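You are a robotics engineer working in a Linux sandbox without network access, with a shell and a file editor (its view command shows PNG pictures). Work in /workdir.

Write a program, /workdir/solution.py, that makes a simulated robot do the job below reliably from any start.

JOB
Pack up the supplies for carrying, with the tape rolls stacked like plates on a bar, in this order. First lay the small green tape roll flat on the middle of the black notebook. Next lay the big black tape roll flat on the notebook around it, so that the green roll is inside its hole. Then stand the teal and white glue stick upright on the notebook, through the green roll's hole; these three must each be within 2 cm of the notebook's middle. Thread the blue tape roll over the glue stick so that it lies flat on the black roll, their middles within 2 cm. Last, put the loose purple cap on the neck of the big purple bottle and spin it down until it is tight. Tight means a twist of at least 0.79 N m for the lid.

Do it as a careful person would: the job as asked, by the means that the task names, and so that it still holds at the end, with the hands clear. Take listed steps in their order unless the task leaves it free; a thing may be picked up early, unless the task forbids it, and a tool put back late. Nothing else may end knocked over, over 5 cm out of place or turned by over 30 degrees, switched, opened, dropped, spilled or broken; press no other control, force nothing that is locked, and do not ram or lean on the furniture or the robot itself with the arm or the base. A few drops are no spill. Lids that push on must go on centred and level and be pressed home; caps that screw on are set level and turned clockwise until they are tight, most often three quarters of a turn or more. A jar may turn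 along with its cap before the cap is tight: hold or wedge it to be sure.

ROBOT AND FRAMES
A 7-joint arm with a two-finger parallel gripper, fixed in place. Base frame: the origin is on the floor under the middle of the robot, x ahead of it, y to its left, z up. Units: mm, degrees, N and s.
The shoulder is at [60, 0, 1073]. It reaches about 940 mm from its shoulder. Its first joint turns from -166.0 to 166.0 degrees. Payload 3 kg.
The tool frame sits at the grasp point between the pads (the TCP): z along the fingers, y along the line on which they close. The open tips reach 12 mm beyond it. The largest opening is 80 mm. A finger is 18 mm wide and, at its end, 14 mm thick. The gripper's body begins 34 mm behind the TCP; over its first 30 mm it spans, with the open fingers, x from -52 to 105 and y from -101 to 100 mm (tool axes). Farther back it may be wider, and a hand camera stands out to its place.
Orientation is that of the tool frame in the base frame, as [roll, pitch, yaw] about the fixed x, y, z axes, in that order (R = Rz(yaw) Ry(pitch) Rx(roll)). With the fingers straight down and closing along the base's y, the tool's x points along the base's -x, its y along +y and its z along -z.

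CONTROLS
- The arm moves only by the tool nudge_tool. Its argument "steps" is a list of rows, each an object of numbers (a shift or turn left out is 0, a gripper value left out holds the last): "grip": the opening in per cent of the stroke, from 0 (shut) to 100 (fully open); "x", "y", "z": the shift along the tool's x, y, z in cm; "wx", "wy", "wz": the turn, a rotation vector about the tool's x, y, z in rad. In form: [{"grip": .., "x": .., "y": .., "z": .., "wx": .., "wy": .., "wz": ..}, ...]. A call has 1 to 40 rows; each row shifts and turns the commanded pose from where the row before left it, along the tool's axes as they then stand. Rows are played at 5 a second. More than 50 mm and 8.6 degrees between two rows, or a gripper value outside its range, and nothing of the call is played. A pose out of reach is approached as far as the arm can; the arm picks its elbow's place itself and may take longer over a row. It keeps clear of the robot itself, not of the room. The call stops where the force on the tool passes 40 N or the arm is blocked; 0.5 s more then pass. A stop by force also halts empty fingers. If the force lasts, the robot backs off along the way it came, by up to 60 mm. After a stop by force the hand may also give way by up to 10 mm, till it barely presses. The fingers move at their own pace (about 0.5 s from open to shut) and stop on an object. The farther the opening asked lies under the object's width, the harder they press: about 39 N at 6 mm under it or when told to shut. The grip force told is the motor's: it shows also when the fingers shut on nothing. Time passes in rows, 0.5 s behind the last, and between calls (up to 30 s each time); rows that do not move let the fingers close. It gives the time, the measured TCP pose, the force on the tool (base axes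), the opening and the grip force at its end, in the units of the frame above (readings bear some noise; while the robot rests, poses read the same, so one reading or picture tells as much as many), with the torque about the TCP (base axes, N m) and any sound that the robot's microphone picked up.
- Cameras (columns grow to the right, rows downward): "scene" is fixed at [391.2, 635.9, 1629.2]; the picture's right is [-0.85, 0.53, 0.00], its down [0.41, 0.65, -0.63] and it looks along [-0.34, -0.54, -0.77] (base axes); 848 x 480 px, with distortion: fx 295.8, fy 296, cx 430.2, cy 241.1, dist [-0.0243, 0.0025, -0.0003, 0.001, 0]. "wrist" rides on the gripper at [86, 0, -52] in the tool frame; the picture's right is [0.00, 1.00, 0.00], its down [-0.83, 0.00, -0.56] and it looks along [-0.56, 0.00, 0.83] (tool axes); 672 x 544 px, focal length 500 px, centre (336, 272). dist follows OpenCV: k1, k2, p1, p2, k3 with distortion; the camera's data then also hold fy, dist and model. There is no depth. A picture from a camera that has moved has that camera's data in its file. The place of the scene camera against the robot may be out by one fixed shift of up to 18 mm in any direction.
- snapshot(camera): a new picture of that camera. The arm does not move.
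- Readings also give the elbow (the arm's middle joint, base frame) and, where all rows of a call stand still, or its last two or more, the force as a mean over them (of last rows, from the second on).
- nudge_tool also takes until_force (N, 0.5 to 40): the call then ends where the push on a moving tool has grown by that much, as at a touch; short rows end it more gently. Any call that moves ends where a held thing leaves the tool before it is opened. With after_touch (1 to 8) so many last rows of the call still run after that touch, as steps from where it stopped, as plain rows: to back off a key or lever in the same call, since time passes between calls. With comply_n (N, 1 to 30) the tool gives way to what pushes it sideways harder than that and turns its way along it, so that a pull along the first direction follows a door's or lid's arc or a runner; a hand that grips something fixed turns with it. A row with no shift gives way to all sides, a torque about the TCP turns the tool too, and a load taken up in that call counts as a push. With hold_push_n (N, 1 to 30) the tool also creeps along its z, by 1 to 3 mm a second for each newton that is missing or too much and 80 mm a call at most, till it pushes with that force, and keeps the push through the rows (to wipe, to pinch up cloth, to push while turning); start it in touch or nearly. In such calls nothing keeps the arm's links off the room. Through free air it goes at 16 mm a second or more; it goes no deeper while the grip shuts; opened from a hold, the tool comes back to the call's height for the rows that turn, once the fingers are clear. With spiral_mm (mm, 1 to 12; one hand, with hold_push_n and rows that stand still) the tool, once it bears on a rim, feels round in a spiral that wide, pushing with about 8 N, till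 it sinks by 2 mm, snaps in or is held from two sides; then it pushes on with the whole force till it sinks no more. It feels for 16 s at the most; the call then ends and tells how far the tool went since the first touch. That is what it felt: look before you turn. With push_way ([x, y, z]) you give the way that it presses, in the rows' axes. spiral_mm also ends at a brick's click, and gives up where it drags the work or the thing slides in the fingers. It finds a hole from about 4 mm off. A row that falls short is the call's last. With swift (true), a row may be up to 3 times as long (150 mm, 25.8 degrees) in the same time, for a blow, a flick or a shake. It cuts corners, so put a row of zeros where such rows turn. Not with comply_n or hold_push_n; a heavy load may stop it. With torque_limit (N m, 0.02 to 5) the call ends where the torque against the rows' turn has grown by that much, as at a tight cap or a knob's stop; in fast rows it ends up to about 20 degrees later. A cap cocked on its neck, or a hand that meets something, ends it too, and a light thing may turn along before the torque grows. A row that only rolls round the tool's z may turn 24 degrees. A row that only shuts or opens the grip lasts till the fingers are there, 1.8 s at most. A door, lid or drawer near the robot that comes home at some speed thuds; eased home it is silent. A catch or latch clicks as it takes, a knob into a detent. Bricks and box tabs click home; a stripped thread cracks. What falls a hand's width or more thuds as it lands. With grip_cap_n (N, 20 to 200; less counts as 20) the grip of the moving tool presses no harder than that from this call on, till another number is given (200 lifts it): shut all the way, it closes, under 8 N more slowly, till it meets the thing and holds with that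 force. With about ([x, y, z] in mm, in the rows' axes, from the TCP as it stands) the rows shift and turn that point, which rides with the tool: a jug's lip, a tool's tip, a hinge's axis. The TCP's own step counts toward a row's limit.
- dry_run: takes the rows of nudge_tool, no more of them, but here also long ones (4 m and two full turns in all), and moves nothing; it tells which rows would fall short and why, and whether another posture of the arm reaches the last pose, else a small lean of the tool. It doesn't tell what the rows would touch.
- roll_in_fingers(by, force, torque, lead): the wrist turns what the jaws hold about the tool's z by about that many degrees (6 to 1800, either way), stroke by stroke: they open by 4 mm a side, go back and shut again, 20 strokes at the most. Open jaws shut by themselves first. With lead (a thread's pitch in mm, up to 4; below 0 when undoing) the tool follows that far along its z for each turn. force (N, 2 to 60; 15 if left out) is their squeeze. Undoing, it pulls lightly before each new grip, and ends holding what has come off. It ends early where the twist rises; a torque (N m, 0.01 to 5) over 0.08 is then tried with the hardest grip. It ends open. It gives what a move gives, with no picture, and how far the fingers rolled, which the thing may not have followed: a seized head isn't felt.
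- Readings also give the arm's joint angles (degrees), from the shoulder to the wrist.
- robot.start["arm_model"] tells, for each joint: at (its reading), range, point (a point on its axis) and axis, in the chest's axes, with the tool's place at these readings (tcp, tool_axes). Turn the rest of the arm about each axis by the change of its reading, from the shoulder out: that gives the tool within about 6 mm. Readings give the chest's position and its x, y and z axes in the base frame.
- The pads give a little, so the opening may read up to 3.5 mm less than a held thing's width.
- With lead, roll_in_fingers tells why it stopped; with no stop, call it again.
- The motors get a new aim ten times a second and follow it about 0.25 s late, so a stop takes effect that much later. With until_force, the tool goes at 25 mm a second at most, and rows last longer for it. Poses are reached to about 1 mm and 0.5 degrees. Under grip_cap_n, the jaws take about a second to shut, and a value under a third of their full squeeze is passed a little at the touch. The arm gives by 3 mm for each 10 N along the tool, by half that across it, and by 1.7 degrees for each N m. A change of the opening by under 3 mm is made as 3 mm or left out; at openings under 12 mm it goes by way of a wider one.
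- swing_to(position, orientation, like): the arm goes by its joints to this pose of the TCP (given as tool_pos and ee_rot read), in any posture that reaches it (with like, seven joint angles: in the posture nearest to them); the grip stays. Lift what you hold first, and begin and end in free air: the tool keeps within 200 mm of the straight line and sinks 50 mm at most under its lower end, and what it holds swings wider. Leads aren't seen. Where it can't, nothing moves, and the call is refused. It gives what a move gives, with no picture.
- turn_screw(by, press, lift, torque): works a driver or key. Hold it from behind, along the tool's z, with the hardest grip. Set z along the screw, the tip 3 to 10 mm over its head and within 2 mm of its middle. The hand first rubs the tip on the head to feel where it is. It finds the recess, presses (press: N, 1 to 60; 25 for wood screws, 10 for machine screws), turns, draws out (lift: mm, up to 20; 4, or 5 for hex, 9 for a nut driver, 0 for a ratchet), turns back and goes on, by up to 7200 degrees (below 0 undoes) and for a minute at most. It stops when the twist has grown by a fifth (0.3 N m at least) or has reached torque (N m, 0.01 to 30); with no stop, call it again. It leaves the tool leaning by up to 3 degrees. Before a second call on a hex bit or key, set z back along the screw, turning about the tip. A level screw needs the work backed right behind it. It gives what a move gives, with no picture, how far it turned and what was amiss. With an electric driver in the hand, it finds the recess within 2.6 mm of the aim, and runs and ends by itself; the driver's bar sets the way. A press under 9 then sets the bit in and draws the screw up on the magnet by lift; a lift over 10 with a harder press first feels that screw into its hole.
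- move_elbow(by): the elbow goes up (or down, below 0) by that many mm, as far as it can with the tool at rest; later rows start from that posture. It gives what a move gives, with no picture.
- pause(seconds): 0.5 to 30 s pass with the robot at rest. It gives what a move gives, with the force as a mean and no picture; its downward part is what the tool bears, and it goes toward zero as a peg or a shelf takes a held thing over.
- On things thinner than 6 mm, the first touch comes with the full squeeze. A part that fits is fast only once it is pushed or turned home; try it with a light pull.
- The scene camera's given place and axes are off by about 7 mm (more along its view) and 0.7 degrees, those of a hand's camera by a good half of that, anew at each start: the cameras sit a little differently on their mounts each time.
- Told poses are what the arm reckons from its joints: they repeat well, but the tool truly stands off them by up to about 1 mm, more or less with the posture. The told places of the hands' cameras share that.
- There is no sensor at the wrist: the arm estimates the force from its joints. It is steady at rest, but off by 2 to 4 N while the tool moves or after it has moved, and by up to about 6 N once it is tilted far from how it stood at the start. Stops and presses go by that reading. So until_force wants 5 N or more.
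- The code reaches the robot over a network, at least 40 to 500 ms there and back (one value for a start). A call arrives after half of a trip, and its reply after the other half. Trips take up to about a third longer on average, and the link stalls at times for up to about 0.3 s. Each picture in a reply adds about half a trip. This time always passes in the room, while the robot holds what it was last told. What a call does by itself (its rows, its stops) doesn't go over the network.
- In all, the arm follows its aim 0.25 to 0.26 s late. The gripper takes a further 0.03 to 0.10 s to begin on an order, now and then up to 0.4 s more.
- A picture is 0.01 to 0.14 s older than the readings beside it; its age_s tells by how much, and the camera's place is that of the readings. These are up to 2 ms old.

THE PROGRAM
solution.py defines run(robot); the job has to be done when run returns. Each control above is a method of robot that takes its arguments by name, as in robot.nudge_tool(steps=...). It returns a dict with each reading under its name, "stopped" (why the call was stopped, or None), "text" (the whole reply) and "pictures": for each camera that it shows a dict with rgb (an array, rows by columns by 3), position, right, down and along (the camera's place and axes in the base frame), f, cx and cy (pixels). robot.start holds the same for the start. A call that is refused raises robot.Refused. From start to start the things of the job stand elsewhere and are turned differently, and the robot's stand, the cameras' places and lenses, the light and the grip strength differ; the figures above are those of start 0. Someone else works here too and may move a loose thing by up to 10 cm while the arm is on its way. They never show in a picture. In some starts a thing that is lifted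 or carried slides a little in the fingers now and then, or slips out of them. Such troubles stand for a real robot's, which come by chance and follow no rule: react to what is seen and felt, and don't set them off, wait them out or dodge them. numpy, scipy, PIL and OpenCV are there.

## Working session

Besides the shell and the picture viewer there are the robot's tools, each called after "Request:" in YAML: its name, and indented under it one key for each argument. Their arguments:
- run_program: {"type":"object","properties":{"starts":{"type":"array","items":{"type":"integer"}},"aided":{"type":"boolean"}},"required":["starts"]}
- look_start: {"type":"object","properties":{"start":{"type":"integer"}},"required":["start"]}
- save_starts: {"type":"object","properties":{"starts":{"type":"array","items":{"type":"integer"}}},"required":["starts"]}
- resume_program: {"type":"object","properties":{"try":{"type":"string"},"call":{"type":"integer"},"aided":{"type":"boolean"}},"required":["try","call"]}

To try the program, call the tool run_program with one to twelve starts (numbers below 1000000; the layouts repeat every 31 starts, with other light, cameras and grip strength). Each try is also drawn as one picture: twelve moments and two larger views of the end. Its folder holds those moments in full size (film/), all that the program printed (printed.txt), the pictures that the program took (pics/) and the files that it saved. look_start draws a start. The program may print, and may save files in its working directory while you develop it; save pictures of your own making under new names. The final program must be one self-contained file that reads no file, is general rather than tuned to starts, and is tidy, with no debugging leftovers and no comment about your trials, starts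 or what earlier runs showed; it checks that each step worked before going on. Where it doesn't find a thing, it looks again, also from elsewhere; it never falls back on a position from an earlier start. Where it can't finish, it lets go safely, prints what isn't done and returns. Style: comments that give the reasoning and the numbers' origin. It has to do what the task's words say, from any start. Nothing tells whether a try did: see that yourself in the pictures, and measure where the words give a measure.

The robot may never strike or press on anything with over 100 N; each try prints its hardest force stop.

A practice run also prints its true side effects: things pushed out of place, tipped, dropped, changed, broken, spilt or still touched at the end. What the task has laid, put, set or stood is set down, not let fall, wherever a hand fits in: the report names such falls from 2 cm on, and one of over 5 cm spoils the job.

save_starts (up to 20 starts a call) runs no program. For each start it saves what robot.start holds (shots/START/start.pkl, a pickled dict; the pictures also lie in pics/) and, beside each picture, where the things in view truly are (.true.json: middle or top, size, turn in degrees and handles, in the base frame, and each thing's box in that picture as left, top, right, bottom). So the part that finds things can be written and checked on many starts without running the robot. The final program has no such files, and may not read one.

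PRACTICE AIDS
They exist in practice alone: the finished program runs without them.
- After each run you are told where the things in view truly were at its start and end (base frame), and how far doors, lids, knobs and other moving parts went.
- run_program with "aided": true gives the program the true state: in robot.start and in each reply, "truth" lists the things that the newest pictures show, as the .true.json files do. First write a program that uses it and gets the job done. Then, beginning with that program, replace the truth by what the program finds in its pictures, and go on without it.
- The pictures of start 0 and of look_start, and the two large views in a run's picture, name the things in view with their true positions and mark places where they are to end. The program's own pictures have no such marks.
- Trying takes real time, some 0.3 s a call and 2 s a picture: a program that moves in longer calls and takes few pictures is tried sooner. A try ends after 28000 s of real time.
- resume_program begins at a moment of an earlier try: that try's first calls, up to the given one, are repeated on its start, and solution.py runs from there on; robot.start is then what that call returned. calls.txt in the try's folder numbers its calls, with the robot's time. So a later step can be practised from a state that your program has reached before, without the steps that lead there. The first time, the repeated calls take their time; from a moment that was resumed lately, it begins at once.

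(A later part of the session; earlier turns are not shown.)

```bash
cd /workdir && wc -l src/*.py && cat src/p1_motion.py src/p2_vision.py
```

```text
    5 src/dev_tail.py
  223 src/p1_motion.py
  304 src/p2_vision.py
  187 src/p3_bench.py
  286 src/p4_job.py
  209 src/p5_run.py
 1214 total
import collections
import copy

import cv2
import numpy as np
from scipy import ndimage
from scipy.interpolate import interp1d
from scipy.sparse.csgraph import dijkstra
from scipy.spatial import ConvexHull
from scipy.spatial.transform import Rotation

UP = np.array([0.0, 0.0, 1.0])
DOWN = np.diag([-1.0, 1.0, -1.0])       # tool axes with the fingers down and the camera facing ahead
SHOULDER = np.array([60.0, 0.0, 1073.0])
UPPER_ARM, FOREARM = 326.6, 392.8       # shoulder-elbow and elbow-wrist, from the arm model
WRIST_BACK, WRIST_ASIDE = 207.0, 88.0   # the wrist's centre lies so far behind and beside the TCP
REACH = UPPER_ARM + FOREARM - 14        # a fully stretched arm tracks and feels badly
SPIN_RANGE = (-100.0, 185.0)            # joint 7 allows -119 to 209; near its ends the elbow swings out
TIP = 12.0                              # the fingertips reach this far beyond the TCP
STROKE = 80.0
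MARGIN = 15.0                           # mm kept from everything on the way


class Trouble(Exception):
    """A step did not work out; the caller looks again and retries, or gives up."""


def turn(vector_deg):
    return Rotation.from_rotvec(np.asarray(vector_deg, float), degrees=True).as_matrix()


def unit(v):
    return v / np.maximum(np.linalg.norm(v, axis=-1, keepdims=True), 1e-9)


def heading(deg):
    return np.array([np.cos(np.radians(deg)), np.sin(np.radians(deg)), 0.0])


def azimuth(p):
    p = np.asarray(p, float)
    return np.degrees(np.arctan2(p[..., 1] - SHOULDER[1], p[..., 0] - SHOULDER[0]))


def wrap(deg, middle=0.0, period=360.0):
    return (deg - middle + period / 2) % period - period / 2 + middle


def flat_distance(a, b):
    return float(np.hypot(a[0] - b[0], a[1] - b[1]))


# A pose is [x, y, z, spin, roll, pitch]. Spin is the hand's yaw counted from the direction in which
# the arm reaches, so it is what joint 7 has to do, and straight lines between poses keep that joint in
# its range. Roll and pitch tilt the hand in its own yawed frame: while they stay, a held thing stays level.

def axes_of(q):
    q = np.asarray(q, float)
    yaw = (azimuth(q) + q[..., 3])[..., None] * UP
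    tilt = np.stack([q[..., 4], q[..., 5], np.zeros_like(q[..., 4])], -1)
    return turn(yaw) @ turn(tilt) @ DOWN


def pose_of(p, axes):
    quaternion = Rotation.from_matrix(axes @ DOWN).as_quat()
    yaw = np.degrees(2 * np.arctan2(quaternion[..., 2:3], quaternion[..., 3:]))
    tilt = Rotation.from_matrix(turn(-yaw * UP) @ axes @ DOWN).as_rotvec(degrees=True)
    return np.concatenate([p, wrap(yaw - azimuth(p)[..., None], np.mean(SPIN_RANGE)), tilt[..., :2]], -1)


def raised(q, dz):
    return q + np.array([0, 0, dz, 0, 0, 0.0])


def sample_path(corners, step, angle=6.0):
    """Poses along straight lines between the corners, at most `step` mm and `angle` degrees apart."""
    poses = [corners[0]]
    for a, b in zip(corners, corners[1:]):
        swing = abs(azimuth(b) - azimuth(a) + b[3] - a[3]) + np.linalg.norm(b[4:] - a[4:])
        count = max(1, int(np.ceil(max(np.linalg.norm(b[:3] - a[:3]) / step, swing / angle))))
        poses += [a + (b - a) * (i + 1) / count for i in range(count)]
    return np.array(poses)


def hand_balls(opening):
    """Balls (x, y, z, radius; tool axes) that cover the underside of the hand and its fingers."""
    body = [(x, y, -47, 13) for x in (-39, -19, 0, 20) for y in np.linspace(-88, 88, 10)]
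    camera = [(x, y, -47, 13) for x in (45, 70, 93) for y in (-13, 13)]
    fingers = [(0, side * (opening / 2 + half), z, max(half, 10))
               for side in (-1, 1) for z, half in ((2, 7), (-20, 13))]
    return np.array(body + camera + fingers, float)


def arm_balls(poses, axes):
    """Balls over wrist and forearm with the elbow up, and how far the wrist is from the shoulder."""
    along = axes[:, :, 2]
    flange = poses[:, :3] - WRIST_BACK * along
    out = unit((flange - SHOULDER) * [1, 1, 0])
    out = unit(out - along * np.sum(out * along, 1, keepdims=True))
    wrist = flange - WRIST_ASIDE * out
    span = np.linalg.norm(wrist - SHOULDER, axis=1, keepdims=True)
    line = (wrist - SHOULDER) / span
    run = (UPPER_ARM ** 2 - FOREARM ** 2 + span ** 2) / (2 * span)
    elbow = SHOULDER + run * line + np.sqrt(np.maximum(UPPER_ARM ** 2 - run ** 2, 0)) * unit(UP - line * line[:, 2:])
    back, left = unit(elbow - wrist), np.cross(out, along)
    # The forearm passes the wrist on its left side, and so stands out farther there.
    parts = [(flange + 125 * along, 52), (flange + 70 * along, 58), (flange, 60), (wrist, 62),
             (wrist + 70 * left, 62), (wrist + 80 * left + 75 * back, 45), (wrist + 60 * left + 150 * back, 50),
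             (wrist + 230 * back, 65), (wrist + 310 * back, 70)]
    balls = np.stack([np.column_stack([centre, np.full(len(poses), radius)]) for centre, radius in parts], 1)
    return balls, span[:, 0]


def clearance(poses, tool_balls, posts):
    """For each pose, the least gap between arm, hand and load and the obstacles; it shrinks near the arm's limits too.

    Obstacles are upright posts (x, y, radius, top) that stand on the counter."""
    poses = np.atleast_2d(poses)
    axes = axes_of(poses)
    arm, span = arm_balls(poses, axes)
    centres = poses[:, None, :3] + np.einsum('nij,kj->nki', axes, tool_balls[:, :3])
    centres = np.concatenate([centres, arm[:, :, :3]], 1)
    radii = np.concatenate([tool_balls[:, 3], arm[0, :, 3]])
    gap = np.full(len(poses), 100.0)
    posts = posts[posts[:, 3] > (centres[:, :, 2] - radii).min() - 60]
    if len(posts):
        aside = np.hypot(centres[:, :, None, 0] - posts[:, 0], centres[:, :, None, 1] - posts[:, 1]) - posts[:, 2]
        above = centres[:, :, None, 2] - posts[:, 3]
        apart = np.hypot(np.maximum(aside, 0), np.maximum(above, 0)) + np.minimum(np.maximum(aside, above), 0)
        gap = np.minimum(gap, (apart - radii[:, None]).min((1, 2)))
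    room = np.hypot(poses[:, 0] - SHOULDER[0], poses[:, 1] - SHOULDER[1]) - 270   # nearer, the arm folds up
    return np.minimum(gap, MARGIN + 3 * np.minimum(REACH - span, room))


def plan(start, goal, tool_balls, posts, toll):
    """The corners of a short and low way between two poses; `toll` prices each mm by where it lies.

    Random poses near the straight way make a road map, whose edges are checked in full only as they are needed."""
    dice = np.random.default_rng(0)
    for count, spread in ((120, 1.0), (300, 2.0)):
        nodes = start + np.clip(dice.uniform(-0.4, 1.4, (count, 1)), 0, 1) * (goal - start)
        nodes += spread * dice.uniform(0, 1, (count, 1)) * dice.normal(size=(count, 6)) * [110, 110, 0, 70, 0, 8]
        nodes[:, 2] += spread * 220 * dice.uniform(0, 1, count) ** 2
        nodes[:, 3] = np.clip(nodes[:, 3], *SPIN_RANGE)
        nodes = np.vstack([raised(end, dz) for end in (start, goal) for dz in (25, 60, 110, 170, 240)] + [nodes])
        nodes = np.vstack([start, goal, nodes[clearance(nodes, tool_balls, posts) >= MARGIN]])
        # An end that lies close to something may be left or reached, but never by coming closer still.
        needed = np.minimum(clearance(nodes, tool_balls, posts), MARGIN) - 1
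        price = toll(nodes)
        lengths = np.linalg.norm((nodes[:, None] - nodes) * [1, 1, 1, 1.5, 3, 3], axis=2)
        linked = lengths <= np.sort(lengths, 1)[:, min(20, len(nodes) - 1), None]
        linked[:12] = True   # the ends and the poses above them
        first, second = np.nonzero(np.triu(linked | linked.T, 1))
        free = clearance((nodes[first] + nodes[second]) / 2, tool_balls, posts) >= np.minimum(needed[first], needed[second])
        costs = np.full(lengths.shape, np.inf)
        costs[first[free], second[free]] = 30 + (lengths * (price[:, None] + price) / 2)[first[free], second[free]]
        costs, checked = np.minimum(costs, costs.T), set()
        while (before := dijkstra(costs, indices=0, return_predecessors=True)[1])[1] >= 0:
            way = [1]
            while way[0] != 0:
                way.insert(0, before[way[0]])
            for i, j in set(zip(way, way[1:])) - checked:
                checked.add((i, j))
                gaps = clearance(sample_path([nodes[i], nodes[j]], 15, 8), tool_balls, posts)
                if gaps.min() < min(needed[i], needed[j]):
                    costs[i, j] = costs[j, i] = np.inf
            if np.isfinite(costs[way[:-1], way[1:]]).all():
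                return nodes[way[1:]]
    raise Trouble('there is no free way for the arm')


class Arm:
    """The robot's controls, with the commanded pose kept track of: every call's rows start from that."""

    def __init__(self, robot):
        self.robot = robot
        self.reading = robot.start
        self.aim = self.measured()

    def measured(self):
        axes = Rotation.from_euler('xyz', self.reading['ee_rot'], degrees=True).as_matrix()
        return pose_of(np.array(self.reading['tool_pos'], float), axes)

    @property
    def width(self):
        return self.reading['width']

    def play(self, rows, **options):
        """Plays rows; tells whether they all ran, unstopped and within reach."""
        self.reading = self.robot.nudge_tool(steps=rows, **options)
        return not self.reading['stopped'] and not any(key.startswith('out of reach') for key in self.reading)

    def move(self, *corners, step=40.0, **options):
        """Goes through the given poses; tells whether it got there."""
        poses = sample_path([self.aim, *corners], step)
        axes = axes_of(poses)
        shifts = np.einsum('nji,nj->ni', axes[:-1], np.diff(poses[:, :3], axis=0)) / 10
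        turns = Rotation.from_matrix(axes[:-1].transpose(0, 2, 1) @ axes[1:]).as_rotvec()
        rows = [dict(zip(('x', 'y', 'z', 'wx', 'wy', 'wz'), map(float, [*s, *t]))) for s, t in zip(shifts, turns)]
        for first in range(0, len(rows), 40):
            if not self.play(rows[first:first + 40], **options):
                self.aim = self.measured()
                return False
        self.aim = poses[-1]
        return True

    def grip(self, opening):
        self.play([{'grip': 100 * min(opening, STROKE) / STROKE}])

    def swing(self, pose):
        """Goes by the joints, into the posture with the elbow straight up; for free air only."""
        angles = Rotation.from_matrix(axes_of(pose)).as_euler('xyz', degrees=True)
        like = [float(azimuth(pose)), -10, 0, 95, 0, 90, float(-pose[3])]
        try:
            self.reading = self.robot.swing_to(position=pose[:3].tolist(), orientation=angles.tolist(), like=like)
            self.aim = self.measured()
        except self.robot.Refused:   # rows go as far as the arm can
            self.move(pose)

    def raise_elbow(self):
        """The elbow lags sideways in wide moves, whereas the planning counts on it being up."""
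        if abs(np.cross(heading(azimuth(self.aim)), np.array(self.reading['elbow']) - SHOULDER)[2]) > 45:
            self.reading = self.robot.move_elbow(by=120)


# Seeing. Everything is found with the hand camera by laying a model's outline over the picture.
# A place is a 4 x 4 matrix: a thing's axes (z along its own axis) and its middle.

def place_of(centre, axes=np.eye(3)):
    centre, axes = np.asarray(centre, float), np.asarray(axes, float)
    place = np.zeros(np.broadcast_shapes(centre.shape[:-1], axes.shape[:-2]) + (4, 4))
    place[..., :3, :3], place[..., :3, 3], place[..., 3, 3] = axes, centre, 1
    return place


def tool_place(q):
    return place_of(np.asarray(q)[..., :3], axes_of(q))


def apply(place, points):
    return points @ np.swapaxes(place[..., :3, :3], -1, -2) + place[..., None, :3, 3]


def tilt_of(place):
    return float(np.degrees(np.arccos(np.clip(place[2, 2], -1, 1))))


# The hand camera's right, down and viewing axes and its place in the tool frame, as specified.
MOUNT = place_of([86.3, 0, -52.3], np.array([[0, 1, 0], [-0.8264, 0, -0.5631], [-0.5631, 0, 0.8264]]).T)


def ramp(x, none, full):
    return np.clip((x - none) / (full - none), 0, 1)


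# Colours are told by r = log(R/G) and b = log(B/G), which shade and exposure leave alone. Under the room's
# warm light (r, b) is about: wood (0.4, -0.5), grey and white (0.15, -0.1), green tape (-0.35, -0.55),
# teal (-0.5, -0.05), blue tape (-0.2, 0.45), purple (0.5, 0.6). Each ramp lies between two of these.
COLOURS = {
    'green': lambda r, b, v: ramp(r, 0.22, -0.1) * ramp(b, -0.18, -0.36),
    'teal': lambda r, b, v: ramp(r, 0.0, -0.3) * ramp(b, -0.42, -0.25) * ramp(b, 0.25, 0.12),
    'blue': lambda r, b, v: ramp(b - r, -0.1, 0.4) * ramp(b, 0.0, 0.2),
    'purple': lambda r, b, v: ramp(b, -0.1, 0.3) * ramp(r, 0.05, 0.25),
    'grey': lambda r, b, v: ramp(r - b, 0.62, 0.36) * ramp(r - b, -0.15, 0.0) * ramp(abs(r + b), 0.5, 0.3),
    'black': lambda r, b, v: COLOURS['grey'](r, b, v) * ramp(v, 190, 120),
    'white': lambda r, b, v: COLOURS['grey'](r, b, v) * ramp(v, 80, 130),
    'dark': lambda r, b, v: -np.log(v) / 0.6,   # an edge counts fully where one side is 1.8 times as bright
    'warm': lambda r, b, v: r - b,
    'wood': lambda r, b, v: ramp(r - b, 0.4, 0.6) * ramp(r, 0.15, 0.25) * ramp(r, 0.8, 0.65) * ramp(v, 45, 65),
}


class View:
    """A picture of the hand camera, with the hand and its load blanked out."""

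    def __init__(self, picture, mount_error=np.zeros(3), hand=()):
        told = place_of(picture['position'], np.array([picture[k] for k in ('right', 'down', 'along')]).T)
        self.tool = told @ np.linalg.inv(MOUNT)
        self.camera = self.tool @ place_of(mount_error) @ MOUNT
        self.focal, self.middle = picture['f'], np.array([picture['cx'], picture['cy']]) - 0.5
        smooth = cv2.GaussianBlur(picture['rgb'].astype(np.float32), (0, 0), 0.8) + 6   # 6 tames grain in the dark
        red, green, blue = cv2.split(smooth)
        self.channels = np.log(red / green), np.log(blue / green), red
        self.maps = {}
        self.free = np.ones(red.shape, np.float32)
        self.free = self.without([apply(self.tool, corners) for corners in hand]).free

    def pixels(self, local):
        return (local[..., :2] * (self.focal / np.maximum(local[..., 2:], 1)) + self.middle).astype(np.float32)

    def without(self, solids):
        """The same view with the given solids, each the hull of some points, blanked out as well."""
        view = copy.copy(self)
        view.free = self.free.copy()
        for corners in solids:
            local = apply(np.linalg.inv(self.camera), corners)
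            if local[:, 2].max() > 1:
                cv2.fillConvexPoly(view.free, cv2.convexHull(np.clip(self.pixels(local), -2e4, 2e4).astype(np.int32)), 0)
        return view

    def sample(self, colour, pixels):
        if colour != 'free' and colour not in self.maps:
            self.maps[colour] = COLOURS[colour](*self.channels).astype(np.float32)
        return np.vstack([cv2.remap(self.maps.get(colour, self.free), part, None, cv2.INTER_LINEAR)
                          for part in np.array_split(pixels, len(pixels) // 30000 + 1)])

    def at(self, colour, points):
        return self.sample(colour, self.pixels(apply(np.linalg.inv(self.camera), points)))


def finger_corners(opening):
    """Boxes round the fingertips and the thicker fingers behind them, with 1 mm to spare."""
    return [np.array([(x, side * (opening / 2 + y), z) for x in (-half, half) for y in (-1, thick) for z in span])
            for side in (-1, 1) for half, thick, span in ((10.5, 15, (-7, 10.5)), (12, 27, (-30, -6)))]


class Shape:
    """A thing's edges and faces, in its own axes.

    An edge point has the thing's colour on its inner side and something else on its outer side. It shows
    when just one of the two surfaces that meet there faces the camera."""

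    def __init__(self, colour, radius, height, hole=0.0):
        self.colour, self.radius, self.height, self.hole = colour, radius, height, hole
        self.edges = []
        self.faces = np.zeros((0, 3))   # points that must show the thing's colour

    def edge(self, colour, points, outward, first, second=np.zeros(3)):
        self.edges.append((colour, *(np.broadcast_to(v, points.shape) for v in (points, outward, first, second))))
        return self

    def wall(self, colour, rim, outward, top=None, bottom=None, sides=()):
        """The outline of an upright wall: the far part of its top, the near part of its foot, its flanks."""
        if top is not None:
            self.edge(colour, rim + top * UP, outward, outward, UP)
        if bottom is not None:
            self.edge(colour, rim + bottom * UP, outward, outward, -UP)
        for z in sides:
            self.edge(colour, rim + z * UP, outward, outward + np.roll(outward, 1, 0), outward + np.roll(outward, -1, 0))
        return self

    def showing(self, *points):
        self.faces = np.vstack(points)
        return self


def circle(count):
    return np.array([heading(a) for a in np.arange(count) * 360 / count])


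def rounded_box(length, width, corner, per_side):
    """Points round a rectangle with rounded corners, and the outward directions there."""
    points, outward = [], []
    half = np.array([length / 2 - corner, width / 2 - corner, 0])
    for way in (0, 90, 180, 270):
        ends = [half * np.sign(heading(way + a)) for a in (-45, 45)]
        bend = [heading(way + a) for a in (15, 30, 45, 60, 75) if corner > 10]
        points += [p + corner * heading(way) for p in np.linspace(*ends, per_side + 2)[1:-1]]
        points += [ends[1] + corner * w for w in bend]
        outward += [heading(way)] * per_side + bend
    return np.array(points), np.array(outward)


def roll_shape(colour, radius, height, hole):
    """A roll of tape; the pale card core, 3 mm thick round the hole, is its clearest mark."""
    ring, top, core = circle(48), height / 2 * UP, hole + 3.1
    shape = Shape(colour, radius, height, hole).showing(circle(16) * (radius + core) / 2 + top)
    shape.edge(colour, ring * core + top, -ring, UP).edge('dark', ring * core + top, -ring, UP)
    if colour == 'black':   # its glossy flank mirrors the counter, so only its top has an outline
        return shape.edge(colour, ring * (radius - 0.3) + top, ring, UP)
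    return shape.wall(colour, ring * (radius - 0.3), ring, height / 2, -height / 2)


def make_shapes():
    """The things of the job, in mm. Outlines are where the colour ends, a little inside glossy flanks."""
    ring = circle(36)
    glue = Shape('teal', 12.5, 97).showing(np.outer([36, 42, 46], UP), circle(6) * 7 + 44 * UP)
    glue.wall('teal', ring * 11.8, ring, 47.2).wall('teal', ring * 11.3, ring, sides=np.linspace(16, 42, 5))
    glue.edge('teal', ring * 12 + 12.6 * UP, -UP, ring)
    glue.wall('white', ring * 11.8, ring, bottom=-48.5).wall('white', ring * 12.3, ring, sides=np.linspace(-42, 6, 6))
    cap = Shape('purple', 29, 40).showing(circle(8) * 22, circle(8) * 22 + 18 * UP)
    cap.wall('purple', ring * 28.2, ring, 18.8, -20, np.linspace(-16, 14, 5))
    notebook = Shape('black', 130, 13).showing(rounded_box(120, 180, 10, 3)[0], rounded_box(50, 80, 10, 2)[0])
    notebook.wall('black', *rounded_box(148, 207, 0, 16), 6.5, -6.5)
    # The bottle's origin is the middle of its foot; the mouth is a shape of its own, on the same axis.
    bottle = Shape('purple', 85, 0).showing(np.outer(np.arange(150, 240, 10), UP))
    bottle.wall('purple', *rounded_box(160, 90, 28, 5), bottom=2, sides=(30, 60, 90, 120))
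    mouth = Shape('purple', 26, 0).showing(circle(12) * 22 - 20 * UP).edge('dark', ring * 25.7, ring, UP)
    # In the hand, little of the black roll's top is in sight, and its flank stands out against the counter.
    held_black = roll_shape('black', 57.5, 48, 38).wall('dark', circle(48) * 57.2, circle(48), None, -24, (-12, 0, 12))
    return {'green': roll_shape('green', 31, 19, 17.3), 'black': roll_shape('black', 57.5, 48, 38),
            'blue': roll_shape('blue', 56, 25, 38), 'glue': glue, 'cap': cap, 'notebook': notebook,
            'bottle': bottle, 'mouth': mouth, 'held black': held_black}


SHAPES = make_shapes()
MOUTH_HEIGHT = 252.5   # above the bottle's foot
# How much of an outline must be borne out. Teal is the glue stick's alone, but its white half is often in shade;
# the bottle has many purple curves that resemble its mouth.
GOOD_MATCH = collections.defaultdict(lambda: 0.48, glue=0.38, mouth=0.6)


def outline_match(view, shape, places, slack, need=0.6):
    """For each place, how well the outline fits to within `slack` mm (0 to 1), and the share of it in sight.

    Hidden parts count as misses only as far as less than the share `need` is in sight."""
    local = np.linalg.inv(view.camera) @ places
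    eye = -np.einsum('nji,nj->ni', local[:, :3, :3], local[:, :3, 3])
    total, seen, due = np.zeros((3, len(places)))
    for colour, points, outward, first, second in shape.edges:
        shows = (eye @ first.T > np.sum(points * first, 1)) != (eye @ second.T > np.sum(points * second, 1))
        used = shows.any(0)
        if not used.any():
            continue
        shows, centres = shows[:, used], apply(local, points[used])
        # Probes at mixed distances give the match a peak rather than a plateau.
        reach = np.maximum(slack * np.resize([0.5, 1.3, 0.9], used.sum()), 1.3 * centres[..., 2] / view.focal)
        step = reach[..., None] * (outward[used] @ local[:, :3, :3].transpose(0, 2, 1))
        inner, outer = view.pixels(centres - step), view.pixels(centres + step)
        free = shows & (view.sample('free', inner) + view.sample('free', outer) > 1.99)
        total += np.sum(free * np.clip(view.sample(colour, inner) - view.sample(colour, outer), -0.5, 1), 1)
        seen += free.sum(1)
        due += shows.sum(1)
    return total / np.maximum(seen, need * due + 1e-9), seen / np.maximum(due, 1)


def face_match(view, shape, places):
    pixels = view.pixels(apply(np.linalg.inv(view.camera) @ places, shape.faces))
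    free = view.sample('free', pixels)
    return np.sum(free * view.sample(shape.colour, pixels), 1) / np.maximum(free.sum(1), 0.4 * len(shape.faces))


def refine(views, shape, place, spread, slacks=(3, 1.6, 0.8), need=0.6, frame=np.eye(3), pivot=None, prior=0.0):
    """Improves a place by the cross-entropy method; gives it with its match.

    `spread` holds the first search's width for shifts (mm) and turns about the pivot (degrees) in the
    axes of `frame`. With `prior`, moves that the picture does not ask for are avoided."""
    dice = np.random.default_rng(0)
    spread = np.asarray(spread, float)
    pivot = place[:3, 3] if pivot is None else pivot

    def moved(changes):
        spin = turn((changes * spread)[:, 3:] @ frame.T)
        centres = pivot + (changes * spread)[:, :3] @ frame.T + spin @ (place[:3, 3] - pivot)
        return place_of(centres, spin @ place[:3, :3])

    def match(changes, slack):
        matches, shares = np.array([outline_match(v, shape, moved(changes), slack, need) for v in views]).swapaxes(0, 1)
        return np.sum(matches * shares, 0) / np.maximum(shares.sum(0), 1e-9)

    mean, scatter = np.zeros(6), np.eye(6)
    for slack in np.repeat(slacks, 4):
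        changes = dice.multivariate_normal(mean, scatter, 200) * (spread > 0)
        best = changes[np.argsort(prior * np.sum(changes ** 2, 1) - match(changes, slack))[:24]]
        scatter = 0.8 * (best - mean).T @ (best - mean) / len(best) + 0.2 * scatter + 1e-5 * np.eye(6)
        mean = best.mean(0)
    return moved(mean[None])[0], float(match(mean[None], slacks[-1])[0])


def search(view, shape, level, yaws=(0,), axes=np.eye(3), around=None, within=1100.0, need=0.6):
    """The best few places for a thing whose middle is at the height `level`, with their matches."""
    step = max(3.0, shape.radius / 12)
    around = view.camera[:3, 3] if around is None else around
    span = np.arange(-within, within + 1, step)
    grid = np.stack(np.meshgrid(around[0] + span, around[1] + span, level), -1)[:, :, 0]
    # Only places near pixels of the thing's colour are worth a try.
    heart = axes @ shape.faces.mean(0)
    hits = (view.at(shape.colour, grid + heart[2] * UP) > 0.5) & (view.at('free', grid + heart[2] * UP) > 0.5)
    size = int(2 * np.linalg.norm(shape.faces @ axes.T - heart[2] * UP, axis=1).min() / step) + 3
    centres = grid[ndimage.maximum_filter(hits, size)]
    if not len(centres):
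        return []
    places = np.concatenate([place_of(centres, turn(yaw * UP) @ axes) for yaw in yaws])
    places = places[face_match(view, shape, places) > 0.6]
    if not len(places):
        return []
    matches = np.concatenate([outline_match(view, shape, part, 1.2 * step, need)[0]
                              for part in np.array_split(places, len(places) // 4000 + 1)])
    found = []
    while len(found) < 3 and matches.max() > 0.25:
        best = places[np.argmax(matches)]
        found.append((best, matches.max()))
        matches[np.linalg.norm(places[:, :2, 3] - best[:2, 3], axis=1) < shape.radius] = 0
    return found


def calibrate(pictures, opening):
    """The shift of the camera from its told place, in tool axes, from where the dark finger pads show.

    In the mean of several pictures the fingers stay sharp while the room blurs away."""
    view = View({**pictures[0], 'rgb': np.mean([p['rgb'] for p in pictures], 0)})
    pads = Shape('dark', 0, 0)
    for side in (-1, 1):
        back = np.linspace([9.4, side * (opening / 2 + 8.7), -6], [9.4, side * (opening / 2 + 8.7), 7], 18)
        tip = np.linspace([9.4, side * (opening / 2 + 2), 9.2], [9.4, side * (opening / 2 + 7.5), 9.2], 12)
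        pads.edge('dark', back, [0, side, 0], [1, 0, 0]).edge('dark', tip, UP, [1, 0, 0])
    place, match = refine([view], pads, view.tool, [4, 4, 4, 0, 0, 0], (5, 2.5, 1, 0.4), 0.9, view.tool[:3, :3])
    return -(np.linalg.inv(view.tool) @ place)[:3, 3], match


class Dial:
    """Tells how the bottle is turned under the hand, from its outline in pictures taken at known spins."""

    def __init__(self, views):
        self.known, self.depths = list(views), np.array([self.depth(view) for view in views.values()])
        self.spins = np.arange(min(views) - 6, max(views) + 6, 0.25)

    @staticmethod
    def depth(view):
        """How far each pixel lies inside the bottle's outline; the picture's last quarter shows only cap and fingers."""
        patches = ndimage.label(COLOURS['purple'](*view.channels)[:len(view.free) * 3 // 4] > 0.5)[0]
        inside = ndimage.binary_fill_holes(patches == 1 + np.argmax(np.bincount(patches.ravel(), minlength=2)[1:]))
        return ndimage.distance_transform_edt(inside) - ndimage.distance_transform_edt(~inside)

    def read(self, view):
        """The spin at which the bottle, as it stood at first, looked like this; good to about a degree."""
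        depth = self.depth(view)
        rows, columns = np.nonzero(np.abs(depth) <= 1)
        misfits = interp1d(self.known, self.depths[:, rows, columns], axis=0, fill_value='extrapolate')(self.spins)
        # Hand and bottle give by a few mm. That shifts and scales the outline, and must not pass for a turn.
        down, right = np.array(np.gradient(cv2.GaussianBlur(depth, (0, 0), 2)))[:, rows, columns]
        gives, weights = np.column_stack([down, right, down * rows + right * columns]), np.ones(len(rows))
        for _ in range(5):   # parts of the outline that fit badly count ever less
            rest = misfits - (misfits * weights) @ np.linalg.pinv(gives * weights[:, None]).T @ gives.T
            best = np.argmin(np.sum((rest * weights) ** 2, 1))
            weights = 1 / np.hypot(1, rest[best] / 1.5)
        return float(self.spins[best])
```

```bash
cd /workdir && cat src/p3_bench.py
```

```text
def stacked_height(*names):
    return sum(SHAPES[name].height for name in names)


# The heights above the counter at which a thing may rest.
SUPPORTS = (0, stacked_height('notebook'), stacked_height('notebook', 'green'), stacked_height('notebook', 'black'))


def corners_of(name, place, spare):
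    """Points whose hull covers a thing, with `spare` mm all round."""
    shape = SHAPES[name]
    if name == 'notebook':
        return apply(place, rounded_box(155 + 2 * spare, 210 + 2 * spare, 0, 2)[0])
    if name == 'mouth':
        body = rounded_box(165 + 2 * spare, 92 + 2 * spare, 28, 2)[0] - MOUTH_HEIGHT * UP
        return apply(place, np.vstack([body, body + 200 * UP, circle(8) * (32 + spare) + 2 * spare * UP]))
    return apply(place, np.vstack([circle(16) * (shape.radius + spare) + end * (shape.height / 2 + spare) * UP
                                   for end in (-1, 1)]))


def parts_of(name, place):
    """A thing as convex parts: a roll is cut into sectors, so that its hole stays open."""
    shape = SHAPES[name]
    if not shape.hole:
        return [corners_of(name, place, 1)]
    return [apply(place, np.array([radius * heading(way + side) + end * shape.height / 2 * UP for side in (0, 20)
                                   for radius in (shape.hole, shape.radius) for end in (-1, 1)]))
            for way in range(0, 360, 20)]


def level_grid(step, level):
    """Points of a level plane over all that the arm can reach."""
    span = np.arange(-1100, 1100, step)
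    return np.stack(np.meshgrid(SHOULDER[0] + span, SHOULDER[1] + span, level), -1)[:, :, 0]


def counter_height(views):
    """The height at which neighbouring pictures agree best on the grain of the wood."""
    def agreement(level):
        grid, grains = level_grid(5.0, level), []
        for view in views:
            shade, wood = view.at('dark', grid), cv2.erode(view.at('wood', grid) * view.at('free', grid), np.ones((5, 5)))
            grains.append(np.clip(shade - cv2.GaussianBlur(shade, (0, 0), 1.5), -0.05, 0.05) * wood)
        return sum(np.sum(a * b) for a, b in zip(grains, grains[1:]))

    rough = max(np.arange(700, 1060, 10.0), key=agreement)   # from a low table up to the shoulder
    return float(max(rough + np.arange(-8, 9, 2), key=agreement))


class Bench:
    """What is known of the counter and of the things on it."""

    def __init__(self, views):
        self.level = counter_height(views)
        self.places = {}                  # where each thing was last seen; the bottle goes by its mouth
        self.clutter = np.zeros((0, 4))   # posts that cover everything else
        grid = level_grid(10.0, self.level)
        # The varnished wood is far more orange than floor and walls.
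        warmth = np.max([view.at('warm', grid) * (view.at('free', grid) > 0.99) for view in views], 0)
        patches = ndimage.label(ndimage.binary_opening(warmth > np.percentile(warmth[warmth > 0], 90) - 0.3, iterations=2))[0]
        largest = patches == 1 + np.argmax(np.bincount(patches.ravel())[1:])
        self.edge = ConvexHull(grid[largest][:, :2]).equations
        # The big rolls' known sizes tell their distance, and so the counter's height, to about 2 mm.
        levels = [self.level]
        for name in ('black', 'blue'):
            for view in views if self.find_afar(name, views) else ():
                place, match = refine([view], SHAPES[name], self.places[name], [6, 6, 8, 0, 0, 0], (5, 3, 1.6, 1), 0.9)
                levels += [place[2, 3] - SHAPES[name].height / 2] * (match >= GOOD_MATCH[name])
        self.level = float(np.median(levels))

    def overhang(self, points):
        """How far points lie beyond the counter's edge; below 0 over the counter."""
        return np.max(points[..., :2] @ self.edge[:, :2].T + self.edge[:, 2], -1)

    def resting_level(self, name):
        return self.level + (MOUTH_HEIGHT if name == 'mouth' else SHAPES[name].height / 2)

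    def find_afar(self, name, views):
        """Looks for a thing on the counter in wide views; tells whether it was there."""
        shape, oblong = SHAPES[name], name == 'notebook'
        found = [refine([view], shape, place, [4, 4, 0, 0, 0, 4 * oblong], (4, 2.5)) for view in views
                 for place, _ in search(view, shape, self.resting_level(name), range(0, 180, 10) if oblong else (0,))
                 if self.overhang(place[:3, 3]) < 0]
        place, match = max(found, key=lambda pair: pair[1], default=(None, 0))
        if match >= GOOD_MATCH[name]:
            self.note(name, place, views)
        return match >= GOOD_MATCH[name]

    def unhidden(self, view, name, target):
        """The view without whatever stands before the named thing, if its middle is at `target`."""
        eye = view.camera[:3, 3]
        solids = [part for other, place in self.places.items() if other != name for part in parts_of(other, place)]
        return view.without([part for part in solids if part[:, 2].max() > target[2] - SHAPES[name].height / 2 + 25
                             and flat_distance(part.mean(0), eye) < flat_distance(target, eye) + 10])

    def share_in_sight(self, name, view):
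        return outline_match(self.unhidden(view, name, self.places[name][:3, 3]), SHAPES[name], self.places[name][None], 2)[1][0]

    def find_near(self, name, view):
        """Looks for a thing in a close view, where it should be and else round about; tells whether it was there."""
        shape, believed, oblong = SHAPES[name], self.places[name], name == 'notebook'
        # The notebook has a ragged spiral on one side, and is too large to be all in sight.
        slacks, need = ((6, 4, 3), 0.3) if oblong else ((4, 2, 1), 0.45)

        def fit(place):
            clear = self.unhidden(view, name, place[:3, 3])
            level = place_of(place[:3, 3], turn(azimuth(place[:3, 0] + SHOULDER) * UP))
            best = refine([clear], shape, level, [4, 4, 2.5 * (not oblong), 0, 0, 2 * oblong], slacks, need)
            if name in ('notebook', 'mouth') or best[1] > 0.85:
                return best
            # Only a clearly better fit shows that the thing leans.
            leaning = refine([clear], shape, place, [5, 5, 6, 7, 7, 0], (7, 5) + slacks, need)
            return leaning if leaning[1] > best[1] + 0.12 and tilt_of(leaning[0]) > 4 else best

        place, match = fit(believed)
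        if match < GOOD_MATCH[name] + 0.1:
            rises = (0,) if name in ('notebook', 'mouth') else SUPPORTS
            others = [found for rise in rises for found in search(
                view, shape, self.resting_level(name) + rise, range(0, 180, 10) if oblong else (0,),
                around=believed[:3, 3], within=300, need=need)]
            others.sort(key=lambda pair: -pair[1])
            place, match = max([(place, match)] + [fit(other) for other, _ in others[:3]], key=lambda pair: pair[1])
        if match < GOOD_MATCH[name]:
            return False
        rise = place[2, 3] - self.resting_level(name)
        support = min(SUPPORTS, key=lambda height: abs(height - rise))
        if tilt_of(place) < 1 and abs(rise - support) < 7:
            # Against the wood a roll's outline is sharp enough to improve the counter's height. Everywhere
            # else the height of what a thing rests on is better known than its distance from the camera.
            self.level += rise / 2 * (support == 0 and shape.hole > 0)
            place = place_of([*place[:2, 3], self.resting_level(name) + support], place[:3, :3])
            place = refine([self.unhidden(view, name, place[:3, 3])], shape, place, [2, 2, 0, 0, 0, 0], slacks[1:], need)[0]
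        self.note(name, place, [view])
        return True

    def note(self, name, place, views):
        if name == 'mouth':
            # The round mouth tells nothing of how the bottle is turned; its body does.
            if name in self.places and flat_distance(place[:3, 3], self.places[name][:3, 3]) < 20:
                place = place_of(place[:3, 3], self.places[name][:3, :3])
            else:
                feet = place_of(place[:3, 3] - MOUTH_HEIGHT * UP, turn(np.outer(range(0, 180, 4), UP)))
                matches = np.sum([np.prod(outline_match(view, SHAPES['bottle'], feet, 8), 0) for view in views], 0)
                place = place_of(place[:3, 3], feet[np.argmax(matches), :3, :3])
        self.places[name] = place

    def map_clutter(self, views):
        """Covers all other things with posts: a column is taken as filled for as long as no view sees wood through it."""
        views = [view.without([corners_of(name, place, 10) for name, place in self.places.items()]) for view in views]
        grid = level_grid(10.0, self.level)

        def sight(points):
            free = np.array([view.at('free', points) > 0.99 for view in views])
            return free, np.any(free & np.array([view.at('wood', points) > 0.5 for view in views]), 0)

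        bare = ndimage.binary_erosion(sight(grid)[1]).astype(np.uint8)
        filled, top = self.overhang(grid) < -10, np.zeros(bare.shape)
        stands = np.zeros_like(filled)
        for height in range(10, 300, 10):
            points = grid + height * UP
            free, clear = sight(points)
            filled &= ~clear & (free.sum(0) >= 2)
            top[filled] = height
            # A flat cloth fills columns too, but only a standing thing hides wood that another view sees.
            for view, sees in zip(views, free):
                eye = view.camera[:3, 3]
                behind = eye + (points - eye) * (eye[2] - self.level) / (eye[2] - self.level - height)
                cells = ((behind - grid[0, 0])[..., :2] / 10).astype(np.float32)
                stands |= filled & sees & (cv2.remap(bare, cells, None, cv2.INTER_NEAREST) > 0)
        tops = ndimage.maximum_filter(top * stands * (top >= 30), 2)[::2, ::2]
        spots = grid[::2, ::2][tops > 0] - 5
        self.clutter = np.column_stack([spots[:, :2], np.full(len(spots), 20), self.level + 10 + tops[tops > 0]])

    def posts(self, skip=(), floor=True):
        """All obstacles as posts. The floor is as high as the notebook, which also covers pens and the like."""
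        posts = [(0, 0, 5000, self.level + stacked_height('notebook'))] if floor else []
        for name, place in self.places.items():
            if name == 'mouth':
                # The body is 165 x 92 mm and ends 17 mm under the mouth; the collar stands 31 mm over it.
                posts += [(*point[:2], 48, point[2]) for point in apply(place, np.array([[x, 0, -17] for x in (-38, 0, 38)]))]
                posts += [(*place[:2, 3], 32, place[2, 3] + 31)] * (name not in skip)
            elif name != 'notebook' and name not in skip:
                points = corners_of(name, place, 0)
                posts.append((*place[:2, 3], np.linalg.norm(points[:, :2] - place[:2, 3], axis=1).max(), points[:, 2].max()))
        return np.vstack([np.reshape(posts, (-1, 4)), self.clutter])
```

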